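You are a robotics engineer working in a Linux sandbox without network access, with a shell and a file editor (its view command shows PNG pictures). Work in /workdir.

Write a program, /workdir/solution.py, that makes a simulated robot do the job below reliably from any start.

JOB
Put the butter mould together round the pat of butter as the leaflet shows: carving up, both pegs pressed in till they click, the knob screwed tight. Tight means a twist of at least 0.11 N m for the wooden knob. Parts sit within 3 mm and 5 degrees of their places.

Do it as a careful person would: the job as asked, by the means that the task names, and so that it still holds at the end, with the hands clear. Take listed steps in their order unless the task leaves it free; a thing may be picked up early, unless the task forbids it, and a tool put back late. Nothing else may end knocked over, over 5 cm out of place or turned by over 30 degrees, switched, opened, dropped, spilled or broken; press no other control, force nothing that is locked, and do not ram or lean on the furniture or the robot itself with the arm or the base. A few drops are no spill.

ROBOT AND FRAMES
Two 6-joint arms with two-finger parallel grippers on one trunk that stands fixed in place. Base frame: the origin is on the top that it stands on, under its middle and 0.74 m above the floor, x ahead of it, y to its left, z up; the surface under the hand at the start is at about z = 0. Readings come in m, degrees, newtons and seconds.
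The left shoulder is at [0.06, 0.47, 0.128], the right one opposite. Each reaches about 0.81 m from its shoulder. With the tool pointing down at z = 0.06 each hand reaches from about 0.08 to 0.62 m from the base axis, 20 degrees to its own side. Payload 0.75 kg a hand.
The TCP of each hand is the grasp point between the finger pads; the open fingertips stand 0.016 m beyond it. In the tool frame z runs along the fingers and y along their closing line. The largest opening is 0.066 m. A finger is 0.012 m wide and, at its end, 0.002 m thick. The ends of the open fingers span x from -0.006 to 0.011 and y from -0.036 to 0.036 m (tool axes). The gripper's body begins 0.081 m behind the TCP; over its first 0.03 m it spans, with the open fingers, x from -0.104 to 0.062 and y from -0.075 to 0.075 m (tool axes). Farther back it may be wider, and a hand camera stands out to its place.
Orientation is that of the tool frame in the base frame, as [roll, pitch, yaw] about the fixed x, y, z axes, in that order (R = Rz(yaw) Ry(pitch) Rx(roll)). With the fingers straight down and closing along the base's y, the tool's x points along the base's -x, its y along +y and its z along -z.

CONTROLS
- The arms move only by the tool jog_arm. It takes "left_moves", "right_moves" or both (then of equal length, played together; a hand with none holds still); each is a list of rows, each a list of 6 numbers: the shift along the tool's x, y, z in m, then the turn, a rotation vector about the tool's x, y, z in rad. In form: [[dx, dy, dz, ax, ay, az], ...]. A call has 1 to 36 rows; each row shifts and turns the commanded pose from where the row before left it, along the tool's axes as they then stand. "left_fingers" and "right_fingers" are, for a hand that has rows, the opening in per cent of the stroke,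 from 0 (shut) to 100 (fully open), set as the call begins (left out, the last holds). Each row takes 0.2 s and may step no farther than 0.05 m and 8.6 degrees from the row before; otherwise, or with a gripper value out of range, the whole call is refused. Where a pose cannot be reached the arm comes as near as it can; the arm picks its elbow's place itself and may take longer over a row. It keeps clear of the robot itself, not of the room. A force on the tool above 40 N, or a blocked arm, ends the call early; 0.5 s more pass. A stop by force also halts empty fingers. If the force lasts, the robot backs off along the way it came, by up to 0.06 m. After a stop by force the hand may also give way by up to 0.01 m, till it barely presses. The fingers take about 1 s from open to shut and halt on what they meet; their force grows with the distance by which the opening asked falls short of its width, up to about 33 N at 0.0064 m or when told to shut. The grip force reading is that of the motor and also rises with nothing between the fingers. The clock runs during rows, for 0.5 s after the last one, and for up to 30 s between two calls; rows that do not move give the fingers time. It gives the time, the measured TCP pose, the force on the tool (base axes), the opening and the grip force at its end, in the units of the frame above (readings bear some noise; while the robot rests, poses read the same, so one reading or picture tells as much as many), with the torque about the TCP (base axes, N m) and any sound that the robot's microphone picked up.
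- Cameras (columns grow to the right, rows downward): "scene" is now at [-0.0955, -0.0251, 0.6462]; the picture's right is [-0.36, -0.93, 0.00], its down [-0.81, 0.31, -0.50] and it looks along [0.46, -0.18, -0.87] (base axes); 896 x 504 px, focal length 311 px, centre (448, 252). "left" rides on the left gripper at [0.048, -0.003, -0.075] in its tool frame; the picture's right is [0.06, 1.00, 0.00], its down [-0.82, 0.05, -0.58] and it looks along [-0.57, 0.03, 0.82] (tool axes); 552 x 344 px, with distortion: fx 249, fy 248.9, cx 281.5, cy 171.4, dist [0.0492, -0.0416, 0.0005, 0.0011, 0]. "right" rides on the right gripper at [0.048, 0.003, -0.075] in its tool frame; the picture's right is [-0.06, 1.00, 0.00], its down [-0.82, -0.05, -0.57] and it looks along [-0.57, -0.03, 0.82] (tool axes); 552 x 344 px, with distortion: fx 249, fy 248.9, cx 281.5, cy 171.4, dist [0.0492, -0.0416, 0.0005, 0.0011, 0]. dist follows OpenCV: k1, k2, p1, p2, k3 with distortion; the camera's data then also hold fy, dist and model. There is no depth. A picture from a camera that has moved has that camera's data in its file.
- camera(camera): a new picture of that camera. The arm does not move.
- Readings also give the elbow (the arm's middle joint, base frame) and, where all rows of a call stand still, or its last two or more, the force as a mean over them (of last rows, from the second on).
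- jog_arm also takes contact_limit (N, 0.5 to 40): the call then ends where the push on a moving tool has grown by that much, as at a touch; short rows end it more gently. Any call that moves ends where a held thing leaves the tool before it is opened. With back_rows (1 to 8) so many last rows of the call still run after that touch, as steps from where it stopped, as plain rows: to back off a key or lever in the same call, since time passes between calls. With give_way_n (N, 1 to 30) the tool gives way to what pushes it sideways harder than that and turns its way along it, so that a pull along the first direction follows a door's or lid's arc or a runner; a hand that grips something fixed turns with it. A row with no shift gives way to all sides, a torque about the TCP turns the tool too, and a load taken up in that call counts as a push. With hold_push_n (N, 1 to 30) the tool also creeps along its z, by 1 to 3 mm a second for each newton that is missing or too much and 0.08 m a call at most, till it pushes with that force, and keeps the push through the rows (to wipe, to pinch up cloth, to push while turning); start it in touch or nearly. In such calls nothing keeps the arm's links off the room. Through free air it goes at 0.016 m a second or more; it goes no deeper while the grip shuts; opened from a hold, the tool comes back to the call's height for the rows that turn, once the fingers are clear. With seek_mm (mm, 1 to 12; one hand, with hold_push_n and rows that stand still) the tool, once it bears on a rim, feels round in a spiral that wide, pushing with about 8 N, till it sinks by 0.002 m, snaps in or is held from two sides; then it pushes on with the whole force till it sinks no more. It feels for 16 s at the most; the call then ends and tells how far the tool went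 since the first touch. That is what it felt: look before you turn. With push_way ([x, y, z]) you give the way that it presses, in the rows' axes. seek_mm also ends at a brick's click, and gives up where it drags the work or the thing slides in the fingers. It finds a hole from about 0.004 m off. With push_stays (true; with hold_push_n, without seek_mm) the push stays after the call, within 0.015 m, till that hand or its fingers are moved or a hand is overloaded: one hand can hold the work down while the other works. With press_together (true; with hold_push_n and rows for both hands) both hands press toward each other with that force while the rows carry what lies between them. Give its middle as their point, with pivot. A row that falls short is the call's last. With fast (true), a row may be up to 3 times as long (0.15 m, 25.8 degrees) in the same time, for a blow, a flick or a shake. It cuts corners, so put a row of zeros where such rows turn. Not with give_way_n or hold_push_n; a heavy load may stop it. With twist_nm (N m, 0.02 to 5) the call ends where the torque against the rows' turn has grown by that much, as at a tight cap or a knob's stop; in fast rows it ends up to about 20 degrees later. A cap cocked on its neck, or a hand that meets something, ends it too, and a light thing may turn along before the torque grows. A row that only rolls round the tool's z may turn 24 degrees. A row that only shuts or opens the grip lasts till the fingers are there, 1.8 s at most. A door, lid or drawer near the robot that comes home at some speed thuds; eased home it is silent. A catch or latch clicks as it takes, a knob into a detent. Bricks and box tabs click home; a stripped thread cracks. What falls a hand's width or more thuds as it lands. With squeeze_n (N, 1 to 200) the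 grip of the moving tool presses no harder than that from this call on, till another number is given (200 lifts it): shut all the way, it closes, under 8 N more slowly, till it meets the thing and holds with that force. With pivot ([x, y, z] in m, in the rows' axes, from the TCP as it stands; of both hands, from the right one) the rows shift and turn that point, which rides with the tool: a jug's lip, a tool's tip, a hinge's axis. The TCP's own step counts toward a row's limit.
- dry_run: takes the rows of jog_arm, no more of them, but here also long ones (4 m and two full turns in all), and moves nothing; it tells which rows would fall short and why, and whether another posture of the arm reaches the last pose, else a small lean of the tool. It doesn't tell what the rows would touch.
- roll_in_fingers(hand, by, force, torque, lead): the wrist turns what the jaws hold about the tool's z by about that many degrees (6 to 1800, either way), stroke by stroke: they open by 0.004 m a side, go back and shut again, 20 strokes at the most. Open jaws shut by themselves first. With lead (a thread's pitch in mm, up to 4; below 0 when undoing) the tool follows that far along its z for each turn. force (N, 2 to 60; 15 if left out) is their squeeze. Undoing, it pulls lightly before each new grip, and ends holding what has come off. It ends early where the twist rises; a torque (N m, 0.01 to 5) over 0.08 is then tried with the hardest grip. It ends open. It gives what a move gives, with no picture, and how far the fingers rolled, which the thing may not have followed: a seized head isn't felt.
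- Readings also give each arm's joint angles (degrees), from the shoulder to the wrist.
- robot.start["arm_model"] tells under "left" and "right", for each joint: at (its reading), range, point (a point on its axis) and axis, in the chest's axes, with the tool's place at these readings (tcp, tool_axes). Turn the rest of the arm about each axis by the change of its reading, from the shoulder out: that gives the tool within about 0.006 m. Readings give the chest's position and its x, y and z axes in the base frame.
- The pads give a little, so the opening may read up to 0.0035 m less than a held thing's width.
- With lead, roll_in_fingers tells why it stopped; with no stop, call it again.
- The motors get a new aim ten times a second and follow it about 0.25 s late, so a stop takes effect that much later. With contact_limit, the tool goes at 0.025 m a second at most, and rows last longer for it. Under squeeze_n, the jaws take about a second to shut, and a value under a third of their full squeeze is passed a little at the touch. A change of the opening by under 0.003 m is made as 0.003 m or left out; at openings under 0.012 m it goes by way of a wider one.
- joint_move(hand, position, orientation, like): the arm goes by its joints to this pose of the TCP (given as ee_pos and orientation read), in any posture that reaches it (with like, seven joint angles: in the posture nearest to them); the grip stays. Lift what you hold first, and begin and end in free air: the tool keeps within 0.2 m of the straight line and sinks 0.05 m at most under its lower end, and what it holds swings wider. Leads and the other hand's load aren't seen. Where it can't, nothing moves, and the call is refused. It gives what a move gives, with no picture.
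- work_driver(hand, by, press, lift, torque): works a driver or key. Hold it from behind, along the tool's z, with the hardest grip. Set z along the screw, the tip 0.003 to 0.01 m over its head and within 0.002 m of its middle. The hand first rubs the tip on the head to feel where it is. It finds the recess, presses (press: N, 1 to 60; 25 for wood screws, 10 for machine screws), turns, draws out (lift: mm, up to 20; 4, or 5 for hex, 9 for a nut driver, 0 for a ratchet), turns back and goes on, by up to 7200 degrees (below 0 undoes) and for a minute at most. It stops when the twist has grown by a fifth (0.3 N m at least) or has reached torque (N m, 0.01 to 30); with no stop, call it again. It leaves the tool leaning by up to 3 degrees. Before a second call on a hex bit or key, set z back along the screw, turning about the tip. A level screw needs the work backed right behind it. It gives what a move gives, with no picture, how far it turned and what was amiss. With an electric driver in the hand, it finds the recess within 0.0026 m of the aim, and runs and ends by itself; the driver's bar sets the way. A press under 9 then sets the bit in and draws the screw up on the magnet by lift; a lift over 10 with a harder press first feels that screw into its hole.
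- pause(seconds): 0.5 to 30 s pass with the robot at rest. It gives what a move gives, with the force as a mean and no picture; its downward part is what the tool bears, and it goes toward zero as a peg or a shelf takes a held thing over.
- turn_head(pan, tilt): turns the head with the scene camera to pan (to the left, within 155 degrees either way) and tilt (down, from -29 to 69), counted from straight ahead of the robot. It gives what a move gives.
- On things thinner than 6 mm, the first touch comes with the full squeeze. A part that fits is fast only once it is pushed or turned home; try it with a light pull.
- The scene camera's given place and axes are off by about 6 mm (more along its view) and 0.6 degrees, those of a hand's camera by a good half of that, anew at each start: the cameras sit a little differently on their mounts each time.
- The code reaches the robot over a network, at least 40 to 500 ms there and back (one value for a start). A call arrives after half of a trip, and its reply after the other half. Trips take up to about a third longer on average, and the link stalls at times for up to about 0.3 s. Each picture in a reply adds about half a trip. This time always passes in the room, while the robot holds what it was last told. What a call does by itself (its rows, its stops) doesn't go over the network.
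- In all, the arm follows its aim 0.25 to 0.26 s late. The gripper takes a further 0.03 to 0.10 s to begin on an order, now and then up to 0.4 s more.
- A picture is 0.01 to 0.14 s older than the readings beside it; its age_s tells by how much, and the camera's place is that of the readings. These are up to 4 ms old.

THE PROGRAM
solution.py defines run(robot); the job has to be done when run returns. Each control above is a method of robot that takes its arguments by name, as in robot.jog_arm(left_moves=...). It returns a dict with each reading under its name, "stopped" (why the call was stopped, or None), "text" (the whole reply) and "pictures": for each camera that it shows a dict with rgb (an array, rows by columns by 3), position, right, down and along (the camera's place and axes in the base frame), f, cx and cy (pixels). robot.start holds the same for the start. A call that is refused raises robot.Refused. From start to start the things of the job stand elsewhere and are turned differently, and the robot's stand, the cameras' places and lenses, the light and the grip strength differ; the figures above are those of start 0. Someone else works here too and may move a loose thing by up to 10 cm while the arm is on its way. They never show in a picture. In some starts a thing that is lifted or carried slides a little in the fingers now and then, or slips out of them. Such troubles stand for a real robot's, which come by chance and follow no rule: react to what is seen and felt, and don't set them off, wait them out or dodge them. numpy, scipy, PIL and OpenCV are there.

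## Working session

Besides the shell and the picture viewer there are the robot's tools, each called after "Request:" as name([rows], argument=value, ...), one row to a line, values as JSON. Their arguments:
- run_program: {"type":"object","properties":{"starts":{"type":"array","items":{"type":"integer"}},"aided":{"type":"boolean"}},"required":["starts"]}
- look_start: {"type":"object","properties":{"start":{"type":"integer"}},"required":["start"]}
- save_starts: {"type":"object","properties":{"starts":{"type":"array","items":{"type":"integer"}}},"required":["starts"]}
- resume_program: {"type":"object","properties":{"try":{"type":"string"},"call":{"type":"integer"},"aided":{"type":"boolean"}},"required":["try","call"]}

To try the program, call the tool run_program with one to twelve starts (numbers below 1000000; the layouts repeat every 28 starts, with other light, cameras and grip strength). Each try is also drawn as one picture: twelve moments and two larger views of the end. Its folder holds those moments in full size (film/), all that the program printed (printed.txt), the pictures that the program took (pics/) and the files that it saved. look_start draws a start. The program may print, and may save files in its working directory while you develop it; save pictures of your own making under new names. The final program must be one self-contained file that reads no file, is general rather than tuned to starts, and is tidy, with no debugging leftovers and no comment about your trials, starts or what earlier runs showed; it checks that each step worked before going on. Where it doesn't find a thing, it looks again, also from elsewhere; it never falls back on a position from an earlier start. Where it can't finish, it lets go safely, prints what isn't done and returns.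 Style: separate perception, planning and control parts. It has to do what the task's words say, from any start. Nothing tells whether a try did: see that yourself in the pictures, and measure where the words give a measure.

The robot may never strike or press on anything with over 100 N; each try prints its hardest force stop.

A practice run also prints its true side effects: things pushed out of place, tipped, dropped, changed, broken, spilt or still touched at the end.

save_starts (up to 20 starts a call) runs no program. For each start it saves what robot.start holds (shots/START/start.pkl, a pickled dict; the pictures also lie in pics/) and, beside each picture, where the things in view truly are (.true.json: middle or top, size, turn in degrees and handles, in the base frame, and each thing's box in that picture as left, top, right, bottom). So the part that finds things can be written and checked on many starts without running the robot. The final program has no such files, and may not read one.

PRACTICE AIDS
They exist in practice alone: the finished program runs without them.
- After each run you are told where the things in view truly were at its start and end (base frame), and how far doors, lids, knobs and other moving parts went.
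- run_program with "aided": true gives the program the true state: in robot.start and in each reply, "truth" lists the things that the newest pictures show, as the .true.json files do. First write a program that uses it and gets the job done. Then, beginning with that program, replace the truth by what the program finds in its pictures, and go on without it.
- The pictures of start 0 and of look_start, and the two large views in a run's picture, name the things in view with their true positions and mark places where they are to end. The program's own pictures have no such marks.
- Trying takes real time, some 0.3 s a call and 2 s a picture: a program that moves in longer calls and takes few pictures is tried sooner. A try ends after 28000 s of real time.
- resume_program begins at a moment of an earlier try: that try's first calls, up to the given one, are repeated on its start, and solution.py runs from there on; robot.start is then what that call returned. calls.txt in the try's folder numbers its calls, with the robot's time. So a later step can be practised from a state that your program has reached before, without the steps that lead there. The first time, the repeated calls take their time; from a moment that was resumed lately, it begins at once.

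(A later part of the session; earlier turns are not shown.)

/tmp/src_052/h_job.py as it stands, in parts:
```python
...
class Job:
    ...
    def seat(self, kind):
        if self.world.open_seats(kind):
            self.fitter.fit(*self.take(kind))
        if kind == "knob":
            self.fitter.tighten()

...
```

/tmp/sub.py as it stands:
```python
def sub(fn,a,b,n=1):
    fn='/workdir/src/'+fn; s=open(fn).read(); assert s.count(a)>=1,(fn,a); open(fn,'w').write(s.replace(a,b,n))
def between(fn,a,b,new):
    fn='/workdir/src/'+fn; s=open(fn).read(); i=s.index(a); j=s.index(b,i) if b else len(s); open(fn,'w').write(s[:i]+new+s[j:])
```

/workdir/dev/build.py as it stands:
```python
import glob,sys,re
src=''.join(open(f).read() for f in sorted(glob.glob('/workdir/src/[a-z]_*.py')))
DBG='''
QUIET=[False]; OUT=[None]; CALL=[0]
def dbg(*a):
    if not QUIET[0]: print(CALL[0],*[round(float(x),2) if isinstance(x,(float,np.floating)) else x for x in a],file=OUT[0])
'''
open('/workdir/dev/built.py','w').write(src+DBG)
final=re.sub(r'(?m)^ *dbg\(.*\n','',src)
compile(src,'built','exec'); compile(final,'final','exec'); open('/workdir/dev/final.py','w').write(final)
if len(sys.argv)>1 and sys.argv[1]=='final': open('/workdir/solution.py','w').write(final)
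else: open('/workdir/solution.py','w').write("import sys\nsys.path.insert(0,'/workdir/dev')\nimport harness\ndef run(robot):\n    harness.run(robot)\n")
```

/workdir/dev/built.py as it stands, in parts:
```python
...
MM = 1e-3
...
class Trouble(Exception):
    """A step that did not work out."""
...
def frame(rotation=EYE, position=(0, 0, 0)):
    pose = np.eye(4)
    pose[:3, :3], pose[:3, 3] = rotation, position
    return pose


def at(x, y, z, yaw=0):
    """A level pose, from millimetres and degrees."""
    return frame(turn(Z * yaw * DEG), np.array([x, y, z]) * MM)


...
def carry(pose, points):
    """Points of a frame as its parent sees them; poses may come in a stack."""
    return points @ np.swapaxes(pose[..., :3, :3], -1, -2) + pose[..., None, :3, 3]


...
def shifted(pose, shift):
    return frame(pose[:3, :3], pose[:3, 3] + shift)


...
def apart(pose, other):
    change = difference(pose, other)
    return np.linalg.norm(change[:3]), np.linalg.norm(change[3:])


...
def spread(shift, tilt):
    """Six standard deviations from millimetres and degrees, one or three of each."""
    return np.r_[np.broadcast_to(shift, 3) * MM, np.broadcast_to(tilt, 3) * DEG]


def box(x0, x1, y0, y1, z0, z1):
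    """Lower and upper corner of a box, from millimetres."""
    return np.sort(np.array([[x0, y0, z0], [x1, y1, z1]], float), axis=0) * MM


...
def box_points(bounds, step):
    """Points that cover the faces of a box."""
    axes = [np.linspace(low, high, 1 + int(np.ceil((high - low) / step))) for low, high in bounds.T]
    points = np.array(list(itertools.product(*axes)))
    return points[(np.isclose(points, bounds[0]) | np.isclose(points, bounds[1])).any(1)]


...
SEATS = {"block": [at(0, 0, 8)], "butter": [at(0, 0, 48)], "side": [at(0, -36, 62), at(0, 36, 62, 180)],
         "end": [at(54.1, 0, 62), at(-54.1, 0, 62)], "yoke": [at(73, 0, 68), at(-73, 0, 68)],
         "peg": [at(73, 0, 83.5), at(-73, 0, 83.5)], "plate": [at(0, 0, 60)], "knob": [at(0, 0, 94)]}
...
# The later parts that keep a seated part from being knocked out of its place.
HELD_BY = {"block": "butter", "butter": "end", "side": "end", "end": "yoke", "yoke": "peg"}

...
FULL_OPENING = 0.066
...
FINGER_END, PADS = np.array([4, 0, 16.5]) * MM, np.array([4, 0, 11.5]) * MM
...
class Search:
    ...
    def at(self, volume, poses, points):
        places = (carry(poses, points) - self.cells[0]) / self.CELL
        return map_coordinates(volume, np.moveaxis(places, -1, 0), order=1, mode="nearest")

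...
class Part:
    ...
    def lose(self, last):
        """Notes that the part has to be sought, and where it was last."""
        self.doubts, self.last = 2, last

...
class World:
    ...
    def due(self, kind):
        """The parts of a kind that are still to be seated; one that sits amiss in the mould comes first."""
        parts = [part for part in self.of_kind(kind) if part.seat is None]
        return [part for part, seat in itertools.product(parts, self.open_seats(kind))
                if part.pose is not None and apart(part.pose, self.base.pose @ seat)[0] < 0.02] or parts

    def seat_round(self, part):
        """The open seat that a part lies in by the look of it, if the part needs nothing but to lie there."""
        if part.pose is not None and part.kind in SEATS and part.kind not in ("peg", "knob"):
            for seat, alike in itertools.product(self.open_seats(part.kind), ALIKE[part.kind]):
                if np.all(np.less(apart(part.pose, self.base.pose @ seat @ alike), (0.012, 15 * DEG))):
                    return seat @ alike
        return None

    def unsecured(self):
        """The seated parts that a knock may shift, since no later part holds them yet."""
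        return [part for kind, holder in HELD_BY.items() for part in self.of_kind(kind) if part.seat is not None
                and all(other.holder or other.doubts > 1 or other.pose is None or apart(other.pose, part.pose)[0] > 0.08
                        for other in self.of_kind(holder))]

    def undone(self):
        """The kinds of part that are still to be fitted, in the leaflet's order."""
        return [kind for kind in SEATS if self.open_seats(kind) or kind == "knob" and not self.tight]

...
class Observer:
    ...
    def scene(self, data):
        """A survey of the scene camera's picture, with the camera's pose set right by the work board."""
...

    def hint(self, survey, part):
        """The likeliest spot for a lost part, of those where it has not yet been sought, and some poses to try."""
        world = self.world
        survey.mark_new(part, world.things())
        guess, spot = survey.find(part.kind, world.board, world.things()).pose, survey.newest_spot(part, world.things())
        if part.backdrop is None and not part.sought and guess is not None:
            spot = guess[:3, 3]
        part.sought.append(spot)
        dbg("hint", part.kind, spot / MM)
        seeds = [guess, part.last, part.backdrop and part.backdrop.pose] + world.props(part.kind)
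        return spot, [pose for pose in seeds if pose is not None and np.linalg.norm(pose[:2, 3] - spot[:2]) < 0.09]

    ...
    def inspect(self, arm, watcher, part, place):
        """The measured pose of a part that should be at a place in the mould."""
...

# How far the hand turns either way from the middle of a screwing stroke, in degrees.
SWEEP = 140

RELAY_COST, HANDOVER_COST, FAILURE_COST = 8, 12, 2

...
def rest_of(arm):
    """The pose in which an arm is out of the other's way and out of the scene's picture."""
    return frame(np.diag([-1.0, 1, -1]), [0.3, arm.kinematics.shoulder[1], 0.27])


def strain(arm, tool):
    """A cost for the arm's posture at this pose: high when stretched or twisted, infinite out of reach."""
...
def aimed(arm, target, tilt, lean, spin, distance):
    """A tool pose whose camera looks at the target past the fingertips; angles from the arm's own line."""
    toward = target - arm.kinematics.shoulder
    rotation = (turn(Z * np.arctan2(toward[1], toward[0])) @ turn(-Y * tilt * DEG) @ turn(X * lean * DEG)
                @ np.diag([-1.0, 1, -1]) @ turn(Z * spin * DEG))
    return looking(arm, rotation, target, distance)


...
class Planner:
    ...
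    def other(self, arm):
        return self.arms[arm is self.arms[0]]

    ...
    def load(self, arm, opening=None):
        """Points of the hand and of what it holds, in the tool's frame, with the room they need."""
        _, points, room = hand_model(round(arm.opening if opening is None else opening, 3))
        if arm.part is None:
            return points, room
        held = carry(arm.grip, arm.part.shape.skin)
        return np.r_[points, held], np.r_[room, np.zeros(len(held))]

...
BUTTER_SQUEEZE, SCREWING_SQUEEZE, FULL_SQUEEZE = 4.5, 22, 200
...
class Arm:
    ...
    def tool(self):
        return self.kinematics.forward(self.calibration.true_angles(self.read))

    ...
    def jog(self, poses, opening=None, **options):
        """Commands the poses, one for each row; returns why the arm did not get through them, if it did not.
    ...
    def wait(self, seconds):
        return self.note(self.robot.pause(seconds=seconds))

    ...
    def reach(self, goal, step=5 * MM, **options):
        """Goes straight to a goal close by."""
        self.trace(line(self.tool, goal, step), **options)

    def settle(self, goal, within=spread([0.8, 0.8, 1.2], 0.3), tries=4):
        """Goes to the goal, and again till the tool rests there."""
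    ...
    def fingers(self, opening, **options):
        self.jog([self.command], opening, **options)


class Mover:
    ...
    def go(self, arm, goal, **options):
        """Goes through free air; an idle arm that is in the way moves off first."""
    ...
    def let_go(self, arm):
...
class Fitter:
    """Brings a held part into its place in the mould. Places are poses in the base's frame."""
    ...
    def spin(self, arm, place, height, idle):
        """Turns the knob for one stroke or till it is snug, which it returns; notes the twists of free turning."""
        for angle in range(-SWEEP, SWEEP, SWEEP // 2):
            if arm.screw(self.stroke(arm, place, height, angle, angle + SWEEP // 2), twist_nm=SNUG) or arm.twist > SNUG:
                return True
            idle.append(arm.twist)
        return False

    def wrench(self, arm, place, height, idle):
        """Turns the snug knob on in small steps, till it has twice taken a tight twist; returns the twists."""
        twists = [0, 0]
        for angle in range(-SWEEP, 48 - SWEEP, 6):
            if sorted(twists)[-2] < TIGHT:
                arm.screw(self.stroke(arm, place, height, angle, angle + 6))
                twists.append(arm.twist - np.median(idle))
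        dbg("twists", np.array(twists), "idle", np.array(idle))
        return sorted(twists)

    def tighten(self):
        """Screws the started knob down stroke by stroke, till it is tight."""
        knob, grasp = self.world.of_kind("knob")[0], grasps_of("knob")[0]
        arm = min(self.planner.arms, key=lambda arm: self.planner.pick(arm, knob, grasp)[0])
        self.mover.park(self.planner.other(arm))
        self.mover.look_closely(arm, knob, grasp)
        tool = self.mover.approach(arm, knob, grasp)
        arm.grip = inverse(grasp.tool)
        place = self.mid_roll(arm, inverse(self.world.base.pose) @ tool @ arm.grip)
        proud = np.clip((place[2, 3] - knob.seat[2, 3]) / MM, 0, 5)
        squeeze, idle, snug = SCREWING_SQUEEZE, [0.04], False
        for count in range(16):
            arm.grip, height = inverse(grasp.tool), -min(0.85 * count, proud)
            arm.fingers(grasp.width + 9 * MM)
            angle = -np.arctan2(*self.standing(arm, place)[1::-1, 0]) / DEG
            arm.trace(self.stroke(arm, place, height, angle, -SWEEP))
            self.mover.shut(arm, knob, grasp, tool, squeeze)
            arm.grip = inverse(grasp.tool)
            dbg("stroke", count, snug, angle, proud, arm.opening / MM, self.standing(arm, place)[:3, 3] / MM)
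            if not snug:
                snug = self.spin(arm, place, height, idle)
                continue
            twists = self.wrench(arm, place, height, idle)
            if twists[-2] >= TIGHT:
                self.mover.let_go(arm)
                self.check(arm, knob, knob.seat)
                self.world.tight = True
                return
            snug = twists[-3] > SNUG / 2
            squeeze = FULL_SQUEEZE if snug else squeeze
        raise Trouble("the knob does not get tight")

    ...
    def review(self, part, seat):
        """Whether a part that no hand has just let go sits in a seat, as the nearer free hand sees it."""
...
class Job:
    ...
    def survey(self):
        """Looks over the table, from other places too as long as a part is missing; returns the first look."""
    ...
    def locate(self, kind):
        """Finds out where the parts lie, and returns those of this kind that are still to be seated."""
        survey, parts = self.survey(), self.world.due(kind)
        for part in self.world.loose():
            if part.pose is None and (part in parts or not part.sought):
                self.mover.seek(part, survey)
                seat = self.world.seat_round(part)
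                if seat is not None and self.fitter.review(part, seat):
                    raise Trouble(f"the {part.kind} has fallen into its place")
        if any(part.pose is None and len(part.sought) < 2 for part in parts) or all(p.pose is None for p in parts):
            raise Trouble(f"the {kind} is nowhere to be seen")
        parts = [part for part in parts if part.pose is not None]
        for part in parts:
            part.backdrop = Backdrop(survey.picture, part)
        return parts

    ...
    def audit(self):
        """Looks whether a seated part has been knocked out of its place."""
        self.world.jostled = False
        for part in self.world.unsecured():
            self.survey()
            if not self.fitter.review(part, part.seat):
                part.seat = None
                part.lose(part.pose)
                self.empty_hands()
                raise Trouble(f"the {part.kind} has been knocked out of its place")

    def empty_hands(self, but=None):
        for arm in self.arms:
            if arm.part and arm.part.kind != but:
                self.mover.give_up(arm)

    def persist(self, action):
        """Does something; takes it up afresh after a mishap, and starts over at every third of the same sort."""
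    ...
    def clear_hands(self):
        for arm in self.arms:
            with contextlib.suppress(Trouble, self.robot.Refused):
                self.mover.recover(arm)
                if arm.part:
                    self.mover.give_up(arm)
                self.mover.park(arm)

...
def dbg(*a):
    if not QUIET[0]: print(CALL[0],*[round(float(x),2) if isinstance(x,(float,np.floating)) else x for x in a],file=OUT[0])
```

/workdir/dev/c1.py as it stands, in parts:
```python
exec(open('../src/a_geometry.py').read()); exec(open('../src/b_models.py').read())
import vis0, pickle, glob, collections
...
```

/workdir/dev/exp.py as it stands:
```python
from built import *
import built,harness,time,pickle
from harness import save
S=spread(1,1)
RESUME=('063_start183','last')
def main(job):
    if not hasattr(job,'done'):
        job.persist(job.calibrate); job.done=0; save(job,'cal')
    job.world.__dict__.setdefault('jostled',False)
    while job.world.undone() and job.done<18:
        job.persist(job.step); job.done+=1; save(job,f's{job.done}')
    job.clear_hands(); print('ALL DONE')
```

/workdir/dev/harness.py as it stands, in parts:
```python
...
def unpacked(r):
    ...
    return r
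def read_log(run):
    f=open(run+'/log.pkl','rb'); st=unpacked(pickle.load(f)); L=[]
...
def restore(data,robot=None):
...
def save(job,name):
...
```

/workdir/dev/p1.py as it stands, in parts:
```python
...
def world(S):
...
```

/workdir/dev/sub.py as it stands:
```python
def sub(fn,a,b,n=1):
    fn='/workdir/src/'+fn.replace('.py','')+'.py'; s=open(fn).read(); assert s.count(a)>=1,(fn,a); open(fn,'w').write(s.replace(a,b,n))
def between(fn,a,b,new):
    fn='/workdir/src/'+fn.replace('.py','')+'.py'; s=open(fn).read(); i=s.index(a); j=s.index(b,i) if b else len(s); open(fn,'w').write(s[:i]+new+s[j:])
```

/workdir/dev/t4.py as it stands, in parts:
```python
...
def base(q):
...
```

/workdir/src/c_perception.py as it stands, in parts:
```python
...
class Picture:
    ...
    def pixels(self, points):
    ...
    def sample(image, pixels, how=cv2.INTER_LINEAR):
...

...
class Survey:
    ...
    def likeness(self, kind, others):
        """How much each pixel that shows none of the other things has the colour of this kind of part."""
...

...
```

```bash
cd /workdir; cat > /tmp/e4.py <<'EOF'
exec(open('/workdir/dev/sub.py').read())
between('d_world','    def seat_round(self, part):','    def unsecured(self):','')
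sub('b_models','"butter": "end", "side"','"butter": "side", "side"')
sub('h_job','''                seat = self.world.seat_round(part)
                if seat is not None and self.fitter.review(part, seat):
                    raise Trouble(f"the {part.kind} has fallen into its place")
''','')
sub('h_job','''        survey, parts = self.survey(), self.world.due(kind)
''','''        survey, parts = self.survey(), self.world.due(kind)
        if kind == "plate" and self.observer.lidded(survey) and self.fitter.nudge(parts[0]):
            raise Trouble("the plate had fallen on the mould, and has been pushed in")
''')
sub('h_job','''                part.seat = None
                part.lose(part.pose)
                self.empty_hands()
''','''                part.seat, part.doubts = None, 1
                self.empty_hands()
''')
sub('h_job','''            return False
        return True
''','''            return False
        return True

    def nudge(self, plate):
        """Pushes a plate that has fallen on the mould off its rim, from all sides; returns whether it then sits."""
        def tips_at(x, y, z, yaw):
            return self.world.base.pose @ at(x, y, z, yaw) @ frame(DOWNWARD, -DOWNWARD @ FINGER_END)

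        arm, yaw = min(itertools.product(self.planner.arms, (90, -90)),
                       key=lambda way: strain(way[0], tips_at(0, 0, 66, way[1])))
        self.mover.go(arm, tips_at(0, 0, 130, yaw), opening=FULL_OPENING)
        self.observer.inspect(arm, self.planner.other(arm), plate, SEATS["plate"][0])
        arm.fingers(0)
        for start, end in NUDGES:
            arm.settle(tips_at(*start, 92, yaw), spread(1.5, 1), 2)
            for point, step in (((*start, 66), 3), ((*end, 66), 1.5), ((*end, 92), 5)):
                arm.reach(tips_at(*point, yaw), step * MM)
        return self.review(plate, SEATS["plate"][0])
''')
sub('f_planning','''# How far the hand turns either way''','''# Where the shut fingertips begin and end each push along the mould's rim, in the base's frame.
NUDGES = [((0, 54), (0, 35.5)), ((0, -54), (0, -35.5)), ((60, 25), (52.5, 25)), ((-60, -25), (-52.5, -25))]

# How far the hand turns either way''')
sub('f_planning','''RELAY_COST, HANDOVER_COST''','''# The tool's rotation with the fingers straight down, closing along y.
DOWNWARD = np.diag([-1.0, 1, -1])

RELAY_COST, HANDOVER_COST''')
sub('f_planning','frame(np.diag([-1.0, 1, -1]), [0.3','frame(DOWNWARD, [0.3')
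sub('f_planning','@ np.diag([-1.0, 1, -1]) @','@ DOWNWARD @',5)
sub('e_observer','''    def hint(self, survey, part):''','''    def lidded(self, survey):
        """Whether the mould's mouth shows the plate's colour rather than the butter's, nearly all over."""
        points = carry(self.world.base.pose @ SEATS["plate"][0], box_points(box(-42, 42, -23, 23, 0, 0), 5 * MM))
        plate, butter = (survey.picture.sample(survey.likeness(kind, []), survey.picture.pixels(points))
                         for kind in ("plate", "butter"))
        return np.mean(plate > butter) > 0.85

    def hint(self, survey, part):''')
sub('h_job','''        proud = np.clip((place[2, 3] - knob.seat[2, 3]) / MM, 0, 5)
''','''        if knob.doubts > 1 or apart(place, knob.seat)[0] > 0.012:
            knob.seat = None
            raise Trouble("the knob is not on its stud")
        proud = np.clip((place[2, 3] - knob.seat[2, 3]) / MM, 0, 5)
''')
sub('h_job','for count in range(16):','for count in range(13):')
sub('h_job','''        raise Trouble("the knob does not get tight")''','''        self.mover.let_go(arm)
        knob.seat = knob.seat if squeeze == FULL_SQUEEZE or snug else None
        raise Trouble("the knob does not get tight")''')
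EOF
python /tmp/e4.py; python dev/build.py; python dev/lint.py; grep -n "def box_points" -A10 src/*.py
cat > /tmp/t25.py <<'EOF'
exec(open('/workdir/dev/load.py').read()); import harness,built,glob
built.dbg=lambda *a:None
for d in sorted(glob.glob('/workdir/runs/06[023]*')+glob.glob('/workdir/runs/059*')):
    st,L=harness.read_log(d); out=[]
    for e in [e for e in L if e[1]=='camera' and e[2]['camera']=='scene']:
        job=harness.restore(e[4]); w=job.world
        if w.board is None or w.base.pose is None or w.undone()[0] not in('plate','knob'): continue
        harness.unpacked(e[3]); survey=job.observer.scene(e[3]['pictures']['scene'])
        points = carry(w.base.pose @ SEATS["plate"][0], box_points(box(-42, 42, -23, 23, 0, 0), 5 * MM))
        plate, butter = (survey.picture.sample(survey.likeness(kind, []), survey.picture.pixels(points)) for kind in ("plate", "butter"))
        out.append(f'{w.undone()[0][0]}{np.mean(plate>butter):.2f}')
    print(d[-12:],*out[:5],end=' | ')
EOF
python /tmp/t25.py
```

```text
undefined set()
unused set()
long [] 2752
src/a_geometry.py:116:def box_points(bounds, step):
src/a_geometry.py-117-    """Points that cover the faces of a box."""
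src/a_geometry.py-118-    axes = [np.linspace(low, high, 1 + int(np.ceil((high - low) / step))) for low, high in bounds.T]
src/a_geometry.py-119-    points = np.array(list(itertools.product(*axes)))
src/a_geometry.py-120-    return points[(np.isclose(points, bounds[0]) | np.isclose(points, bounds[1])).any(1)]
src/a_geometry.py-121-
src/a_geometry.py-122-
src/a_geometry.py-123-def behind(points, eye, boxes):
src/a_geometry.py-124-    """Which points the boxes hide from the eye."""
src/a_geometry.py-125-    ray = eye - points
src/a_geometry.py-126-    ray[np.abs(ray) < 1e-12] = 1e-12
059_start152 p0.10 k0.99 | 059_start153 p0.06 k1.00 | 059_start154 p0.10 k0.99 k0.99 | 059_start155 p0.11 k0.99 k0.99 | 059_start156 p0.18 k1.00 k1.00 | 059_start157 p0.09 k1.00 | 059_start158 p0.18 p0.18 k0.99 | 059_start159 p0.16 k0.99 k0.99 | 059_start160 p0.15 k0.99 k0.99 k0.99 | 059_start161 p0.10 k0.99 | 059_start162 p0.18 k0.99 k0.99 | 059_start163 p0.11 p0.11 k1.00 k1.00 | 060_start164 p0.10 k0.99 | 060_start165 p0.09 k1.00 | 060_start166 p0.06 k1.00 | 060_start167 p0.17 k1.00 | 060_start168 p0.10 k0.99 k0.99 | 060_start169 p0.10 k1.00 | 060_start170 p0.10 k1.00 | 060_start171 p0.18 k0.99 | 060_start172 p0.09 p0.09 k0.99 k0.99 | 060_start173 p0.17 k0.99 | 060_start174 p0.09 k0.99 k0.99 | 060_start175 p0.09 k1.00 | 062_start164 p0.10 k0.99 | 062_start176 p0.09 k0.99 k0.99 | 062_start177 p0.06 p0.06 k0.99 k0.99 | 062_start178 p0.06 k0.99 k0.99 | 062_start179 p0.09 k1.00 k1.00 | 062_start180 p0.09 k1.00 | 062_start181 p0.06 k1.00 | 062_start182 p0.10 k0.99 k0.99 | 062_start183 p0.18 p1.00 p1.00 p1.00 p1.00 | 062_start184 p0.18 k0.99 k0.99 | 062_start185 p0.06 k0.99 | 062_start186 p0.09 k1.00 | 063_start183 p0.18 p0.99 p0.99 p0.99 p0.99 | 
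```

```bash
cd /workdir; cat > dev/exp_over.py <<'EOF'
from built import *
import built,harness,time,pickle
from harness import save
S=spread(1,1)
RESUME=None
DROP=dict(block=.15,butter=.15,side=.15,end=.15,yoke=.15,peg=.15,plate=1,knob=.3)
rng=np.random.default_rng()
state={'armed':False}
hover0=Fitter.hover
def hover(f,arm,seat):
    place=hover0(f,arm,seat)
    if state['armed']:
        state['armed']=False
        arm.reach(shifted(arm.tool,np.r_[rng.normal(size=2)*.002,-rng.uniform(0,.012)]))
        arm.jog([arm.command]*3,min(.066,arm.taken.width+.006),squeeze_n=200); arm.wait(1); arm.reach(shifted(arm.tool,Z*.012)); 
        built.dbg('DROPPED',arm.part.kind,(arm.tool@arm.grip)[:3,3]*1000)
        raise Trouble('dropped on purpose')
    return place
Fitter.hover=hover
def main(job):
    if not hasattr(job,'done'):
        job.persist(job.calibrate); job.done=0; save(job,'cal')
    job.world.__dict__.setdefault('jostled',False)
    while job.world.undone() and job.done<18:
        state.update(armed=rng.random()<DROP[job.world.undone()[0]])
        job.persist(job.step); job.done+=1; save(job,f's{job.done}')
    job.clear_hands(); print('ALL DONE')
EOF
cp dev/exp_over.py dev/exp.py
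```

```text
(no output)
```

Request:
run_program(starts=[140,141,142,143,144,145,146,147,148,149,150,181])

```text
start 140: the program ran to its end; ended at 1668 s after 843 calls; force stops 0; side effects: mould side0 is still touched; picture: runs/065_start140/film.png
truly, at the start (base frame, m): butter mould base middle [0.315, -0.06, 0.022], turned -90.0 degrees; carved print block middle [0.235, 0.264, 0.018], turned 169.0 degrees; butter pat middle [0.385, 0.116, 0.034], turned 1.0 degrees; grooved side board middle [0.423, -0.295, 0.052], turned -90.0 degrees; grooved side board middle [0.487, -0.295, 0.052], turned -90.0 degrees; end board middle [0.295, -0.221, 0.043], turned -90.0 degrees; end board middle [0.295, -0.269, 0.043], turned -90.0 degrees; clamp yoke middle [0.19, -0.256, 0.023], turned 128.0 degrees; clamp yoke middle [0.272, -0.431, 0.029], turned 172.0 degrees; press plate middle [0.48, 0.14, 0.022], turned -90.0 degrees; locking peg middle [0.465, -0.032, 0.06], turned -90.0 degrees; locking peg middle [0.465, -0.088, 0.06], turned -90.0 degrees; wooden knob middle [0.401, 0.306, 0.028], turned -9.0 degrees; work board middle [0.38, -0.06, 0.024], turned -90.0 degrees; butter mould leaflet middle [0.645, 0.21, 0.133], turned -90.0 degrees
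truly, at the end (base frame, m): butter mould base middle [0.317, -0.077, 0.022], turned -86.0 degrees; carved print block middle [0.318, -0.077, 0.034], turned 94.0 degrees; butter pat middle [0.317, -0.077, 0.06], turned -87.0 degrees; grooved side board middle [0.272, -0.065, 0.159], turned -86.0 degrees; grooved side board middle [0.354, -0.074, 0.058], turned 95.0 degrees; end board middle [0.129, 0.0, 0.031], turned -90.0 degrees; end board middle [0.32, -0.165, 0.036], turned 100.0 degrees; clamp yoke middle [0.19, -0.257, 0.023], turned 128.0 degrees; clamp yoke middle [0.272, -0.431, 0.029], turned 172.0 degrees; locking peg middle [0.465, -0.032, 0.06], turned -90.0 degrees; locking peg middle [0.465, -0.088, 0.06], turned -90.0 degrees; wooden knob middle [0.401, 0.306, 0.028], turned -9.0 degrees; work board middle [0.38, -0.06, 0.024], turned -90.0 degrees
Mishap: dropped on purpose.
Mishap: the side has been knocked out of its place.
Mishap: the side finds no way in.
Mishap: the side finds no way in.
Mishap: the side finds no way in.
Mishap: the side finds no way in.
Mishap: the side finds no way in.
Mishap: the left arm has no free path.
Mishap: the left arm has no free path.
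EXC Trouble('too many mishaps') ['persist:2764']
[last call 843 real 2021]

start 141: the program ran to its end; ended at 1491 s after 700 calls; force stops 0; side effects: none; picture: runs/065_start141/film.png
truly, at the start (base frame, m): butter mould base middle [0.265, -0.01, 0.022], turned -90.0 degrees; carved print block middle [0.188, 0.228, 0.018], turned -118.0 degrees; butter pat middle [0.33, 0.19, 0.034], turned -90.0 degrees; grooved side board middle [0.373, -0.245, 0.052], turned -90.0 degrees; grooved side board middle [0.437, -0.245, 0.052], turned -90.0 degrees; end board middle [0.245, -0.171, 0.043], turned -90.0 degrees; end board middle [0.245, -0.219, 0.043], turned -90.0 degrees; clamp yoke middle [0.149, -0.163, 0.017], turned 167.0 degrees; clamp yoke middle [0.176, -0.302, 0.029], turned -177.0 degrees; press plate middle [0.43, 0.19, 0.022], turned -90.0 degrees; locking peg middle [0.415, 0.018, 0.06], turned -90.0 degrees; locking peg middle [0.415, -0.038, 0.06], turned -90.0 degrees; wooden knob middle [0.432, 0.296, 0.028], turned -85.0 degrees; work board middle [0.33, -0.01, 0.024], turned -90.0 degrees; butter mould leaflet middle [0.595, 0.26, 0.133], turned -90.0 degrees
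truly, at the end (base frame, m): butter mould base middle [0.265, -0.011, 0.022], turned -90.0 degrees; grooved side board middle [0.229, -0.011, 0.058], turned -91.0 degrees; grooved side board middle [0.301, -0.012, 0.058], turned 89.0 degrees; end board middle [0.265, 0.043, 0.063], turned -90.0 degrees; end board middle [0.264, -0.066, 0.063], turned -90.0 degrees; clamp yoke middle [0.264, -0.084, 0.083], turned 89.0 degrees; clamp yoke middle [0.266, 0.062, 0.083], turned -91.0 degrees; press plate middle [0.265, -0.012, 0.09], turned -92.0 degrees; locking peg middle [0.265, 0.062, 0.068], turned -81.0 degrees; locking peg middle [0.265, -0.084, 0.068], turned -97.0 degrees; wooden knob middle [0.265, -0.012, 0.11], turned 164.0 degrees; butter mould leaflet middle [0.595, 0.26, 0.133], turned -90.0 degrees
Mishap: dropped on purpose.
Mishap: the plate had fallen on the mould, and has been pushed in.
ALL DONE
[last call 700 real 1604]

start 142: the program ran to its end; ended at 1566 s after 820 calls; force stops 0; side effects: none; picture: runs/065_start142/film.png
truly, at the start (base frame, m): butter mould base middle [0.255, 0.034, 0.022], turned -90.0 degrees; carved print block middle [0.212, 0.266, 0.018], turned 29.0 degrees; butter pat middle [0.383, -0.053, 0.032], turned -15.0 degrees; grooved side board middle [0.363, -0.201, 0.052], turned -90.0 degrees; grooved side board middle [0.427, -0.201, 0.052], turned -90.0 degrees; end board middle [0.235, -0.127, 0.043], turned -90.0 degrees; end board middle [0.235, -0.175, 0.043], turned -90.0 degrees; clamp yoke middle [0.138, -0.03, 0.023], turned -137.0 degrees; clamp yoke middle [0.123, -0.195, 0.023], turned 53.0 degrees; press plate middle [0.336, 0.238, 0.024], turned 53.0 degrees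; locking peg middle [0.405, 0.062, 0.06], turned -90.0 degrees; locking peg middle [0.405, 0.006, 0.06], turned -90.0 degrees; wooden knob middle [0.405, 0.362, 0.028], turned -38.0 degrees; work board middle [0.32, 0.034, 0.024], turned -90.0 degrees; butter mould leaflet middle [0.601, 0.306, 0.133], turned -90.0 degrees
truly, at the end (base frame, m): butter mould base middle [0.256, 0.032, 0.022], turned -90.0 degrees; carved print block middle [0.256, 0.032, 0.034], turned -90.0 degrees; grooved side board middle [0.22, 0.032, 0.058], turned -91.0 degrees; grooved side board middle [0.292, 0.031, 0.058], turned 89.0 degrees; end board middle [0.256, 0.086, 0.063], turned 89.0 degrees; end board middle [0.256, -0.023, 0.063], turned -91.0 degrees; clamp yoke middle [0.257, 0.105, 0.083], turned -91.0 degrees; clamp yoke middle [0.255, -0.041, 0.083], turned -91.0 degrees; press plate middle [0.256, 0.032, 0.09], turned 88.0 degrees; locking peg middle [0.256, 0.105, 0.068], turned -60.0 degrees; locking peg middle [0.256, -0.041, 0.068], turned -100.0 degrees; wooden knob middle [0.256, 0.032, 0.11], turned -145.0 degrees; butter mould leaflet middle [0.601, 0.306, 0.133], turned -90.0 degrees
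Mishap: dropped on purpose.
Mishap: the butter does not sit in its place.
Mishap: dropped on purpose.
Mishap: the plate had fallen on the mould, and has been pushed in.
ALL DONE
[last call 820 real 1696]

start 143: the program ran to its end; ended at 2233 s after 971 calls; force stops 0; side effects: none; picture: runs/065_start143/film.png
truly, at the start (base frame, m): butter mould base middle [0.31, 0.021, 0.022], turned -90.0 degrees; carved print block middle [0.179, 0.133, 0.013], turned 8.0 degrees; butter pat middle [0.376, 0.221, 0.034], turned -90.0 degrees; grooved side board middle [0.417, -0.214, 0.052], turned -90.0 degrees; grooved side board middle [0.481, -0.214, 0.052], turned -90.0 degrees; end board middle [0.289, -0.14, 0.043], turned -90.0 degrees; end board middle [0.289, -0.188, 0.043], turned -90.0 degrees; clamp yoke middle [0.236, -0.385, 0.017], turned -121.0 degrees; clamp yoke middle [0.195, -0.191, 0.017], turned 164.0 degrees; press plate middle [0.48, 0.107, 0.022], turned -4.0 degrees; locking peg middle [0.46, 0.049, 0.06], turned -90.0 degrees; locking peg middle [0.46, -0.007, 0.06], turned -90.0 degrees; wooden knob middle [0.44, 0.308, 0.028], turned 132.0 degrees; work board middle [0.375, 0.021, 0.024], turned -90.0 degrees; butter mould leaflet middle [0.654, 0.274, 0.133], turned -90.0 degrees
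truly, at the end (base frame, m): butter mould base middle [0.309, 0.023, 0.022], turned -90.0 degrees; grooved side board middle [0.272, 0.023, 0.058], turned -90.0 degrees; grooved side board middle [0.345, 0.023, 0.058], turned 90.0 degrees; end board middle [0.308, 0.077, 0.063], turned 90.0 degrees; end board middle [0.308, -0.031, 0.063], turned -90.0 degrees; clamp yoke middle [0.308, 0.096, 0.083], turned 90.0 degrees; clamp yoke middle [0.309, -0.05, 0.083], turned 90.0 degrees; press plate middle [0.308, 0.023, 0.09], turned 90.0 degrees; locking peg middle [0.308, 0.096, 0.068], turned -102.0 degrees; locking peg middle [0.309, -0.05, 0.068], turned -165.0 degrees; work board middle [0.375, 0.021, 0.024], turned -90.0 degrees; butter mould leaflet middle [0.654, 0.274, 0.133], turned -90.0 degrees
Mishap: dropped on purpose.
Mishap: dropped on purpose.
Mishap: dropped on purpose.
Mishap: something is in the way of the left arm.
Mishap: something is in the way of the left arm.
Mishap: something is in the way of the left arm.
Mishap: something is in the way of the left arm.
Mishap: something is in the way of the left arm.
Mishap: something is in the way of the left arm.
Mishap: something is in the way of the left arm.
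Mishap: something is in the way of the left arm.
EXC Trouble('too many mishaps') ['persist:2764']
[last call 971 real 1960]

start 144: the program ran to its end; ended at 1676 s after 844 calls; force stops 0; side effects: none; picture: runs/065_start144/film.png
truly, at the start (base frame, m): butter mould base middle [0.315, -0.06, 0.022], turned -90.0 degrees; carved print block middle [0.233, 0.151, 0.018], turned -23.0 degrees; butter pat middle [0.401, 0.119, 0.034], turned 77.0 degrees; grooved side board middle [0.423, -0.295, 0.052], turned -90.0 degrees; grooved side board middle [0.487, -0.295, 0.052], turned -90.0 degrees; end board middle [0.295, -0.221, 0.043], turned -90.0 degrees; end board middle [0.295, -0.269, 0.043], turned -90.0 degrees; clamp yoke middle [0.243, -0.416, 0.029], turned -175.0 degrees; clamp yoke middle [0.189, -0.23, 0.017], turned -12.0 degrees; press plate middle [0.48, 0.14, 0.022], turned -90.0 degrees; locking peg middle [0.465, -0.032, 0.06], turned -90.0 degrees; locking peg middle [0.465, -0.088, 0.06], turned -90.0 degrees; wooden knob middle [0.402, 0.325, 0.028], turned 92.0 degrees; work board middle [0.38, -0.06, 0.024], turned -90.0 degrees; butter mould leaflet middle [0.645, 0.21, 0.133], turned -90.0 degrees
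truly, at the end (base frame, m): butter mould base middle [0.314, -0.06, 0.022], turned -90.0 degrees; grooved side board middle [0.277, -0.06, 0.058], turned -91.0 degrees; grooved side board middle [0.35, -0.06, 0.058], turned 89.0 degrees; end board middle [0.314, -0.006, 0.063], turned -90.0 degrees; end board middle [0.313, -0.114, 0.063], turned -90.0 degrees; clamp yoke middle [0.314, 0.013, 0.083], turned 90.0 degrees; clamp yoke middle [0.313, -0.133, 0.083], turned -90.0 degrees; press plate middle [0.313, -0.06, 0.09], turned -92.0 degrees; locking peg middle [0.314, 0.013, 0.068], turned -79.0 degrees; locking peg middle [0.313, -0.133, 0.068], turned -59.0 degrees; wooden knob middle [0.313, -0.06, 0.11], turned -75.0 degrees
Mishap: dropped on purpose.
Mishap: the left arm was stopped: stopped in row 9 (left hand): the held thing left the tool; the commanded pose is now the measured one.
Mishap: dropped on purpose.
Mishap: the plate had fallen on the mould, and has been pushed in.
Mishap: the knob is not where it was.
ALL DONE
[last call 844 real 1758]

start 145: the program ran to its end; ended at 1607 s after 752 calls; force stops 0; side effects: none; picture: runs/065_start145/film.png
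truly, at the start (base frame, m): butter mould base middle [0.315, -0.01, 0.022], turned -90.0 degrees; carved print block middle [0.217, 0.21, 0.017], turned -18.0 degrees; butter pat middle [0.397, 0.163, 0.034], turned 74.0 degrees; grooved side board middle [0.423, -0.245, 0.052], turned -90.0 degrees; grooved side board middle [0.487, -0.245, 0.052], turned -90.0 degrees; end board middle [0.295, -0.171, 0.043], turned -90.0 degrees; end board middle [0.295, -0.219, 0.043], turned -90.0 degrees; clamp yoke middle [0.3, -0.29, 0.029], turned -90.0 degrees; clamp yoke middle [0.185, -0.152, 0.017], turned 15.0 degrees; press plate middle [0.48, 0.19, 0.022], turned -90.0 degrees; locking peg middle [0.465, 0.018, 0.06], turned -90.0 degrees; locking peg middle [0.465, -0.038, 0.06], turned -90.0 degrees; wooden knob middle [0.428, 0.356, 0.028], turned 117.0 degrees; work board middle [0.38, -0.01, 0.024], turned -90.0 degrees; butter mould leaflet middle [0.645, 0.259, 0.133], turned -90.0 degrees
truly, at the end (base frame, m): butter mould base middle [0.314, -0.009, 0.022], turned -90.0 degrees; grooved side board middle [0.278, -0.009, 0.058], turned -90.0 degrees; grooved side board middle [0.35, -0.009, 0.058], turned 90.0 degrees; end board middle [0.313, 0.045, 0.063], turned 90.0 degrees; end board middle [0.314, -0.063, 0.063], turned -90.0 degrees; clamp yoke middle [0.314, -0.082, 0.083], turned -90.0 degrees; clamp yoke middle [0.314, 0.064, 0.083], turned 90.0 degrees; press plate middle [0.313, -0.008, 0.09], turned -90.0 degrees; locking peg middle [0.314, 0.064, 0.068], turned -100.0 degrees; locking peg middle [0.314, -0.082, 0.068], turned -99.0 degrees; wooden knob middle [0.428, 0.356, 0.028], turned 117.0 degrees; work board middle [0.38,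 -0.01, 0.024], turned -90.0 degrees; butter mould leaflet middle [0.645, 0.259, 0.133], turned -90.0 degrees
Mishap: dropped on purpose.
Mishap: something is in the way of the right arm.
Mishap: something is in the way of the right arm.
Mishap: something is in the way of the right arm.
Mishap: something is in the way of the right arm.
Mishap: something is in the way of the right arm.
Mishap: something is in the way of the right arm.
Mishap: something is in the way of the right arm.
Mishap: something is in the way of the right arm.
EXC Trouble('too many mishaps') ['persist:2764']
[last call 752 real 1485]

start 146: the program ran to its end; ended at 2039 s after 1029 calls; force stops 0; side effects: none; picture: runs/065_start146/film.png
truly, at the start (base frame, m): butter mould base middle [0.265, -0.01, 0.022], turned -90.0 degrees; carved print block middle [0.188, 0.206, 0.018], turned 42.0 degrees; butter pat middle [0.342, 0.169, 0.034], turned -108.0 degrees; grooved side board middle [0.373, -0.245, 0.052], turned -90.0 degrees; grooved side board middle [0.437, -0.245, 0.052], turned -90.0 degrees; end board middle [0.245, -0.171, 0.043], turned -90.0 degrees; end board middle [0.245, -0.219, 0.043], turned -90.0 degrees; clamp yoke middle [0.156, -0.316, 0.017], turned -12.0 degrees; clamp yoke middle [0.25, -0.345, 0.029], turned -90.0 degrees; press plate middle [0.43, 0.19, 0.022], turned -90.0 degrees; locking peg middle [0.415, 0.018, 0.06], turned -90.0 degrees; locking peg middle [0.415, -0.038, 0.06], turned -90.0 degrees; wooden knob middle [0.298, 0.264, 0.028], turned 38.0 degrees; work board middle [0.33, -0.01, 0.024], turned -90.0 degrees; butter mould leaflet middle [0.595, 0.26, 0.133], turned -90.0 degrees
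truly, at the end (base frame, m): butter mould base middle [0.265, -0.01, 0.022], turned -90.0 degrees; grooved side board middle [0.229, -0.01, 0.058], turned -91.0 degrees; grooved side board middle [0.301, -0.011, 0.058], turned 89.0 degrees; end board middle [0.266, 0.044, 0.063], turned 89.0 degrees; end board middle [0.264, -0.065, 0.063], turned -90.0 degrees; clamp yoke middle [0.264, -0.084, 0.083], turned 89.0 degrees; clamp yoke middle [0.266, 0.063, 0.083], turned 89.0 degrees; press plate middle [0.265, -0.01, 0.09], turned -92.0 degrees; locking peg middle [0.265, 0.063, 0.068], turned -81.0 degrees; locking peg middle [0.265, -0.084, 0.068], turned -139.0 degrees; wooden knob middle [0.265, -0.01, 0.11], turned -75.0 degrees; butter mould leaflet middle [0.595, 0.26, 0.133], turned -90.0 degrees
Mishap: dropped on purpose.
Mishap: dropped on purpose.
Mishap: the butter does not sit in its place.
Mishap: dropped on purpose.
Mishap: dropped on purpose.
Mishap: dropped on purpose.
Mishap: the plate had fallen on the mould, and has been pushed in.
ALL DONE
[last call 1029 real 2032]

start 147: the program ran to its end; ended at 1317 s after 730 calls; force stops 0; side effects: none; picture: runs/065_start147/film.png
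truly, at the start (base frame, m): butter mould base middle [0.315, 0.04, 0.022], turned -90.0 degrees; carved print block middle [0.241, 0.383, 0.018], turned 127.0 degrees; butter pat middle [0.38, 0.24, 0.034], turned -90.0 degrees; grooved side board middle [0.423, -0.195, 0.052], turned -90.0 degrees; grooved side board middle [0.487, -0.195, 0.052], turned -90.0 degrees; end board middle [0.295, -0.121, 0.043], turned -90.0 degrees; end board middle [0.295, -0.169, 0.043], turned -90.0 degrees; clamp yoke middle [0.194, -0.23, 0.017], turned 15.0 degrees; clamp yoke middle [0.217, -0.325, 0.023], turned 107.0 degrees; press plate middle [0.479, 0.147, 0.022], turned -135.0 degrees; locking peg middle [0.465, 0.068, 0.06], turned -90.0 degrees; locking peg middle [0.465, 0.012, 0.06], turned -90.0 degrees; wooden knob middle [0.331, 0.44, 0.028], turned -79.0 degrees; work board middle [0.38, 0.04, 0.024], turned -90.0 degrees; butter mould leaflet middle [0.645, 0.31, 0.133], turned -90.0 degrees
truly, at the end (base frame, m): butter mould base middle [0.313, 0.042, 0.022], turned -90.0 degrees; carved print block middle [0.314, 0.041, 0.034], turned 90.0 degrees; grooved side board middle [0.277, 0.042, 0.058], turned -91.0 degrees; grooved side board middle [0.349, 0.042, 0.058], turned 89.0 degrees; end board middle [0.314, 0.097, 0.063], turned 90.0 degrees; end board middle [0.313, -0.012, 0.063], turned -90.0 degrees; clamp yoke middle [0.314, 0.115, 0.083], turned 89.0 degrees; clamp yoke middle [0.312, -0.031, 0.083], turned 89.0 degrees; press plate middle [0.313, 0.042, 0.09], turned 88.0 degrees; locking peg middle [0.314, 0.115, 0.068], turned -80.0 degrees; locking peg middle [0.313, -0.03, 0.068], turned -101.0 degrees; wooden knob middle [0.313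, 0.042, 0.11], turned 177.0 degrees; butter mould leaflet middle [0.645, 0.31, 0.133], turned -90.0 degrees
Mishap: dropped on purpose.
Mishap: the plate had fallen on the mould, and has been pushed in.
ALL DONE
[last call 730 real 1477]

start 148: the program ran to its end; ended at 1551 s after 819 calls; force stops 0; side effects: none; picture: runs/065_start148/film.png
truly, at the start (base frame, m): butter mould base middle [0.315, -0.06, 0.022], turned -90.0 degrees; carved print block middle [0.249, 0.189, 0.018], turned -148.0 degrees; butter pat middle [0.38, 0.14, 0.034], turned -90.0 degrees; grooved side board middle [0.423, -0.295, 0.052], turned -90.0 degrees; grooved side board middle [0.487, -0.295, 0.052], turned -90.0 degrees; end board middle [0.295, -0.221, 0.043], turned -90.0 degrees; end board middle [0.295, -0.269, 0.043], turned -90.0 degrees; clamp yoke middle [0.209, -0.334, 0.023], turned 81.0 degrees; clamp yoke middle [0.228, -0.415, 0.023], turned 101.0 degrees; press plate middle [0.48, 0.14, 0.022], turned -90.0 degrees; locking peg middle [0.465, -0.032, 0.06], turned -90.0 degrees; locking peg middle [0.465, -0.088, 0.06], turned -90.0 degrees; wooden knob middle [0.307, 0.349, 0.028], turned 174.0 degrees; work board middle [0.38, -0.06, 0.024], turned -90.0 degrees; butter mould leaflet middle [0.645, 0.21, 0.133], turned -90.0 degrees
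truly, at the end (base frame, m): butter mould base middle [0.314, -0.059, 0.022], turned -90.0 degrees; grooved side board middle [0.278, -0.058, 0.058], turned -91.0 degrees; grooved side board middle [0.35, -0.059, 0.058], turned 89.0 degrees; end board middle [0.315, -0.004, 0.063], turned -91.0 degrees; end board middle [0.314, -0.113, 0.063], turned -91.0 degrees; clamp yoke middle [0.315, 0.014, 0.083], turned 89.0 degrees; clamp yoke middle [0.313, -0.132, 0.083], turned 89.0 degrees; press plate middle [0.314, -0.058, 0.09], turned 88.0 degrees; locking peg middle [0.315, 0.014, 0.068], turned -79.0 degrees; locking peg middle [0.314, -0.132, 0.068], turned -80.0 degrees; wooden knob middle [0.314, -0.058, 0.11], turned 13.0 degrees
Mishap: dropped on purpose.
Mishap: dropped on purpose.
Mishap: the plate had fallen on the mould, and has been pushed in.
ALL DONE
[last call 819 real 1740]

start 149: the program ran to its end; ended at 1623 s after 825 calls; force stops 0; side effects: none; picture: runs/065_start149/film.png
truly, at the start (base frame, m): butter mould base middle [0.313, -0.079, 0.022], turned -11.0 degrees; carved print block middle [0.195, 0.176, 0.014], turned -55.0 degrees; butter pat middle [0.372, 0.075, 0.034], turned -78.0 degrees; grooved side board middle [0.423, -0.295, 0.052], turned -90.0 degrees; grooved side board middle [0.487, -0.295, 0.052], turned -90.0 degrees; end board middle [0.295, -0.221, 0.043], turned -90.0 degrees; end board middle [0.295, -0.269, 0.043], turned -90.0 degrees; clamp yoke middle [0.297, -0.386, 0.029], turned 70.0 degrees; clamp yoke middle [0.186, -0.27, 0.017], turned -159.0 degrees; press plate middle [0.479, 0.074, 0.022], turned -28.0 degrees; locking peg middle [0.465, -0.032, 0.06], turned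 -90.0 degrees; locking peg middle [0.465, -0.088, 0.06], turned -90.0 degrees; wooden knob middle [0.357, 0.355, 0.028], turned 21.0 degrees; work board middle [0.38, -0.06, 0.024], turned -90.0 degrees; butter mould leaflet middle [0.65, 0.201, 0.133], turned -91.0 degrees
truly, at the end (base frame, m): butter mould base middle [0.313, -0.079, 0.022], turned -11.0 degrees; grooved side board middle [0.32, -0.044, 0.058], turned 168.0 degrees; grooved side board middle [0.306, -0.115, 0.058], turned -12.0 degrees; end board middle [0.366, -0.09, 0.063], turned -12.0 degrees; end board middle [0.26, -0.068, 0.063], turned -11.0 degrees; clamp yoke middle [0.241, -0.065, 0.083], turned 168.0 degrees; clamp yoke middle [0.384, -0.094, 0.083], turned 168.0 degrees; press plate middle [0.313, -0.079, 0.09], turned 167.0 degrees; locking peg middle [0.384, -0.094, 0.068], turned -59.0 degrees; locking peg middle [0.241, -0.065, 0.068], turned -58.0 degrees; wooden knob middle [0.313, -0.079, 0.11], turned -143.0 degrees
Mishap: dropped on purpose.
Mishap: dropped on purpose.
Mishap: dropped on purpose.
Mishap: the plate had fallen on the mould, and has been pushed in.
ALL DONE
[last call 825 real 1706]

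start 150: the program ran to its end; ended at 2502 s after 1161 calls; force stops 0; side effects: none; picture: runs/065_start150/film.png
truly, at the start (base frame, m): butter mould base middle [0.313, -0.041, 0.022], turned -19.0 degrees; carved print block middle [0.288, 0.377, 0.018], turned -53.0 degrees; butter pat middle [0.375, 0.184, 0.034], turned -91.0 degrees; grooved side board middle [0.414, -0.251, 0.052], turned -91.0 degrees; grooved side board middle [0.478, -0.252, 0.052], turned -91.0 degrees; end board middle [0.287, -0.176, 0.043], turned -91.0 degrees; end board middle [0.286, -0.224, 0.043], turned -91.0 degrees; clamp yoke middle [0.267, -0.42, 0.023], turned 54.0 degrees; clamp yoke middle [0.219, -0.202, 0.029], turned -2.0 degrees; press plate middle [0.475, 0.183, 0.022], turned -91.0 degrees; locking peg middle [0.459, 0.012, 0.06], turned -91.0 degrees; locking peg middle [0.458, -0.044, 0.06], turned -91.0 degrees; wooden knob middle [0.358, 0.283, 0.028], turned 72.0 degrees; work board middle [0.373, -0.016, 0.024], turned -91.0 degrees; butter mould leaflet middle [0.645, 0.26, 0.133], turned -90.0 degrees
truly, at the end (base frame, m): butter mould base middle [0.313, -0.041, 0.022], turned -19.0 degrees; grooved side board middle [0.325, -0.007, 0.058], turned 161.0 degrees; grooved side board middle [0.301, -0.076, 0.058], turned -19.0 degrees; end board middle [0.261, -0.024, 0.063], turned -19.0 degrees; end board middle [0.364, -0.059, 0.063], turned -19.0 degrees; clamp yoke middle [0.381, -0.066, 0.083], turned 161.0 degrees; clamp yoke middle [0.244, -0.017, 0.083], turned -19.0 degrees; press plate middle [0.312, -0.042, 0.09], turned 159.0 degrees; locking peg middle [0.381, -0.065, 0.068], turned -88.0 degrees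; locking peg middle [0.243, -0.018, 0.068], turned -87.0 degrees; wooden knob middle [0.312, -0.042, 0.11], turned -91.0 degrees; butter mould leaflet middle [0.645, 0.26, 0.133], turned -90.0 degrees
Mishap: the left arm was stopped: stopped in row 5 (left hand): the held thing left the tool; the commanded pose is now the measured one.
Mishap: dropped on purpose.
Mishap: the butter does not sit in its place.
Mishap: the butter does not sit in its place.
Mishap: the butter does not sit in its place.
Mishap: the right arm was stopped: stopped in row 7 (right hand): the held thing left the tool; the commanded pose is now the measured one.
Mishap: dropped on purpose.
Mishap: the yoke is nowhere to be seen.
Mishap: dropped on purpose.
Mishap: the plate is not to be seen where it should be.
Mishap: the plate had fallen on the mould, and has been pushed in.
ALL DONE
[last call 1161 real 2348]

start 181: the program ran to its end; ended at 2137 s after 1006 calls; force stops 0; side effects: none; picture: runs/065_start181/film.png
truly, at the start (base frame, m): butter mould base middle [0.315, 0.003, 0.022], turned 1.0 degrees; carved print block middle [0.212, 0.2, 0.016], turned -166.0 degrees; butter pat middle [0.343, 0.12, 0.033], turned 5.0 degrees; grooved side board middle [0.423, -0.245, 0.052], turned -90.0 degrees; grooved side board middle [0.487, -0.245, 0.052], turned -90.0 degrees; end board middle [0.295, -0.171, 0.043], turned -90.0 degrees; end board middle [0.295, -0.219, 0.043], turned -90.0 degrees; clamp yoke middle [0.221, -0.369, 0.023], turned -12.0 degrees; clamp yoke middle [0.184, -0.177, 0.023], turned -111.0 degrees; press plate middle [0.48, 0.19, 0.022], turned -90.0 degrees; locking peg middle [0.465, 0.018, 0.06], turned -90.0 degrees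; locking peg middle [0.465, -0.038, 0.06], turned -90.0 degrees; wooden knob middle [0.307, 0.252, 0.028], turned -147.0 degrees; work board middle [0.38, -0.01, 0.024], turned -90.0 degrees; butter mould leaflet middle [0.645, 0.26, 0.133], turned -90.0 degrees
truly, at the end (base frame, m): butter mould base middle [0.315, 0.004, 0.022], turned 1.0 degrees; butter pat middle [0.316, 0.006, 0.06], turned 1.0 degrees; grooved side board middle [0.314, 0.04, 0.058], turned -179.0 degrees; grooved side board middle [0.315, -0.032, 0.058], turned 1.0 degrees; end board middle [0.369, 0.005, 0.063], turned 1.0 degrees; end board middle [0.261, 0.003, 0.063], turned 0.0 degrees; clamp yoke middle [0.387, 0.006, 0.083], turned -179.0 degrees; clamp yoke middle [0.242, 0.002, 0.083], turned -179.0 degrees; press plate middle [0.317, 0.002, 0.098], turned 2.0 degrees; locking peg middle [0.387, 0.006, 0.068], turned -163.0 degrees; locking peg middle [0.242, 0.003, 0.068], turned -66.0 degrees; work board middle [0.38, -0.01, 0.024], turned -90.0 degrees; butter mould leaflet middle [0.645, 0.26, 0.133], turned -90.0 degrees
Mishap: dropped on purpose.
Mishap: dropped on purpose.
Mishap: the left arm has no free path.
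Mishap: dropped on purpose.
Mishap: the left arm was stopped: stopped in row 17 (left hand): the held thing left the tool; the commanded pose is now the measured one.
Mishap: dropped on purpose.
Mishap: something is in the way of the left arm.
Mishap: something is in the way of the left arm.
Mishap: something is in the way of the left arm.
Mishap: something is in the way of the left arm.
Mishap: something is in the way of the left arm.
Mishap: something is in the way of the left arm.
Mishap: something is in the way of the left arm.
EXC Trouble('too many mishaps') ['persist:2764']
[last call 1006 real 2192]
```

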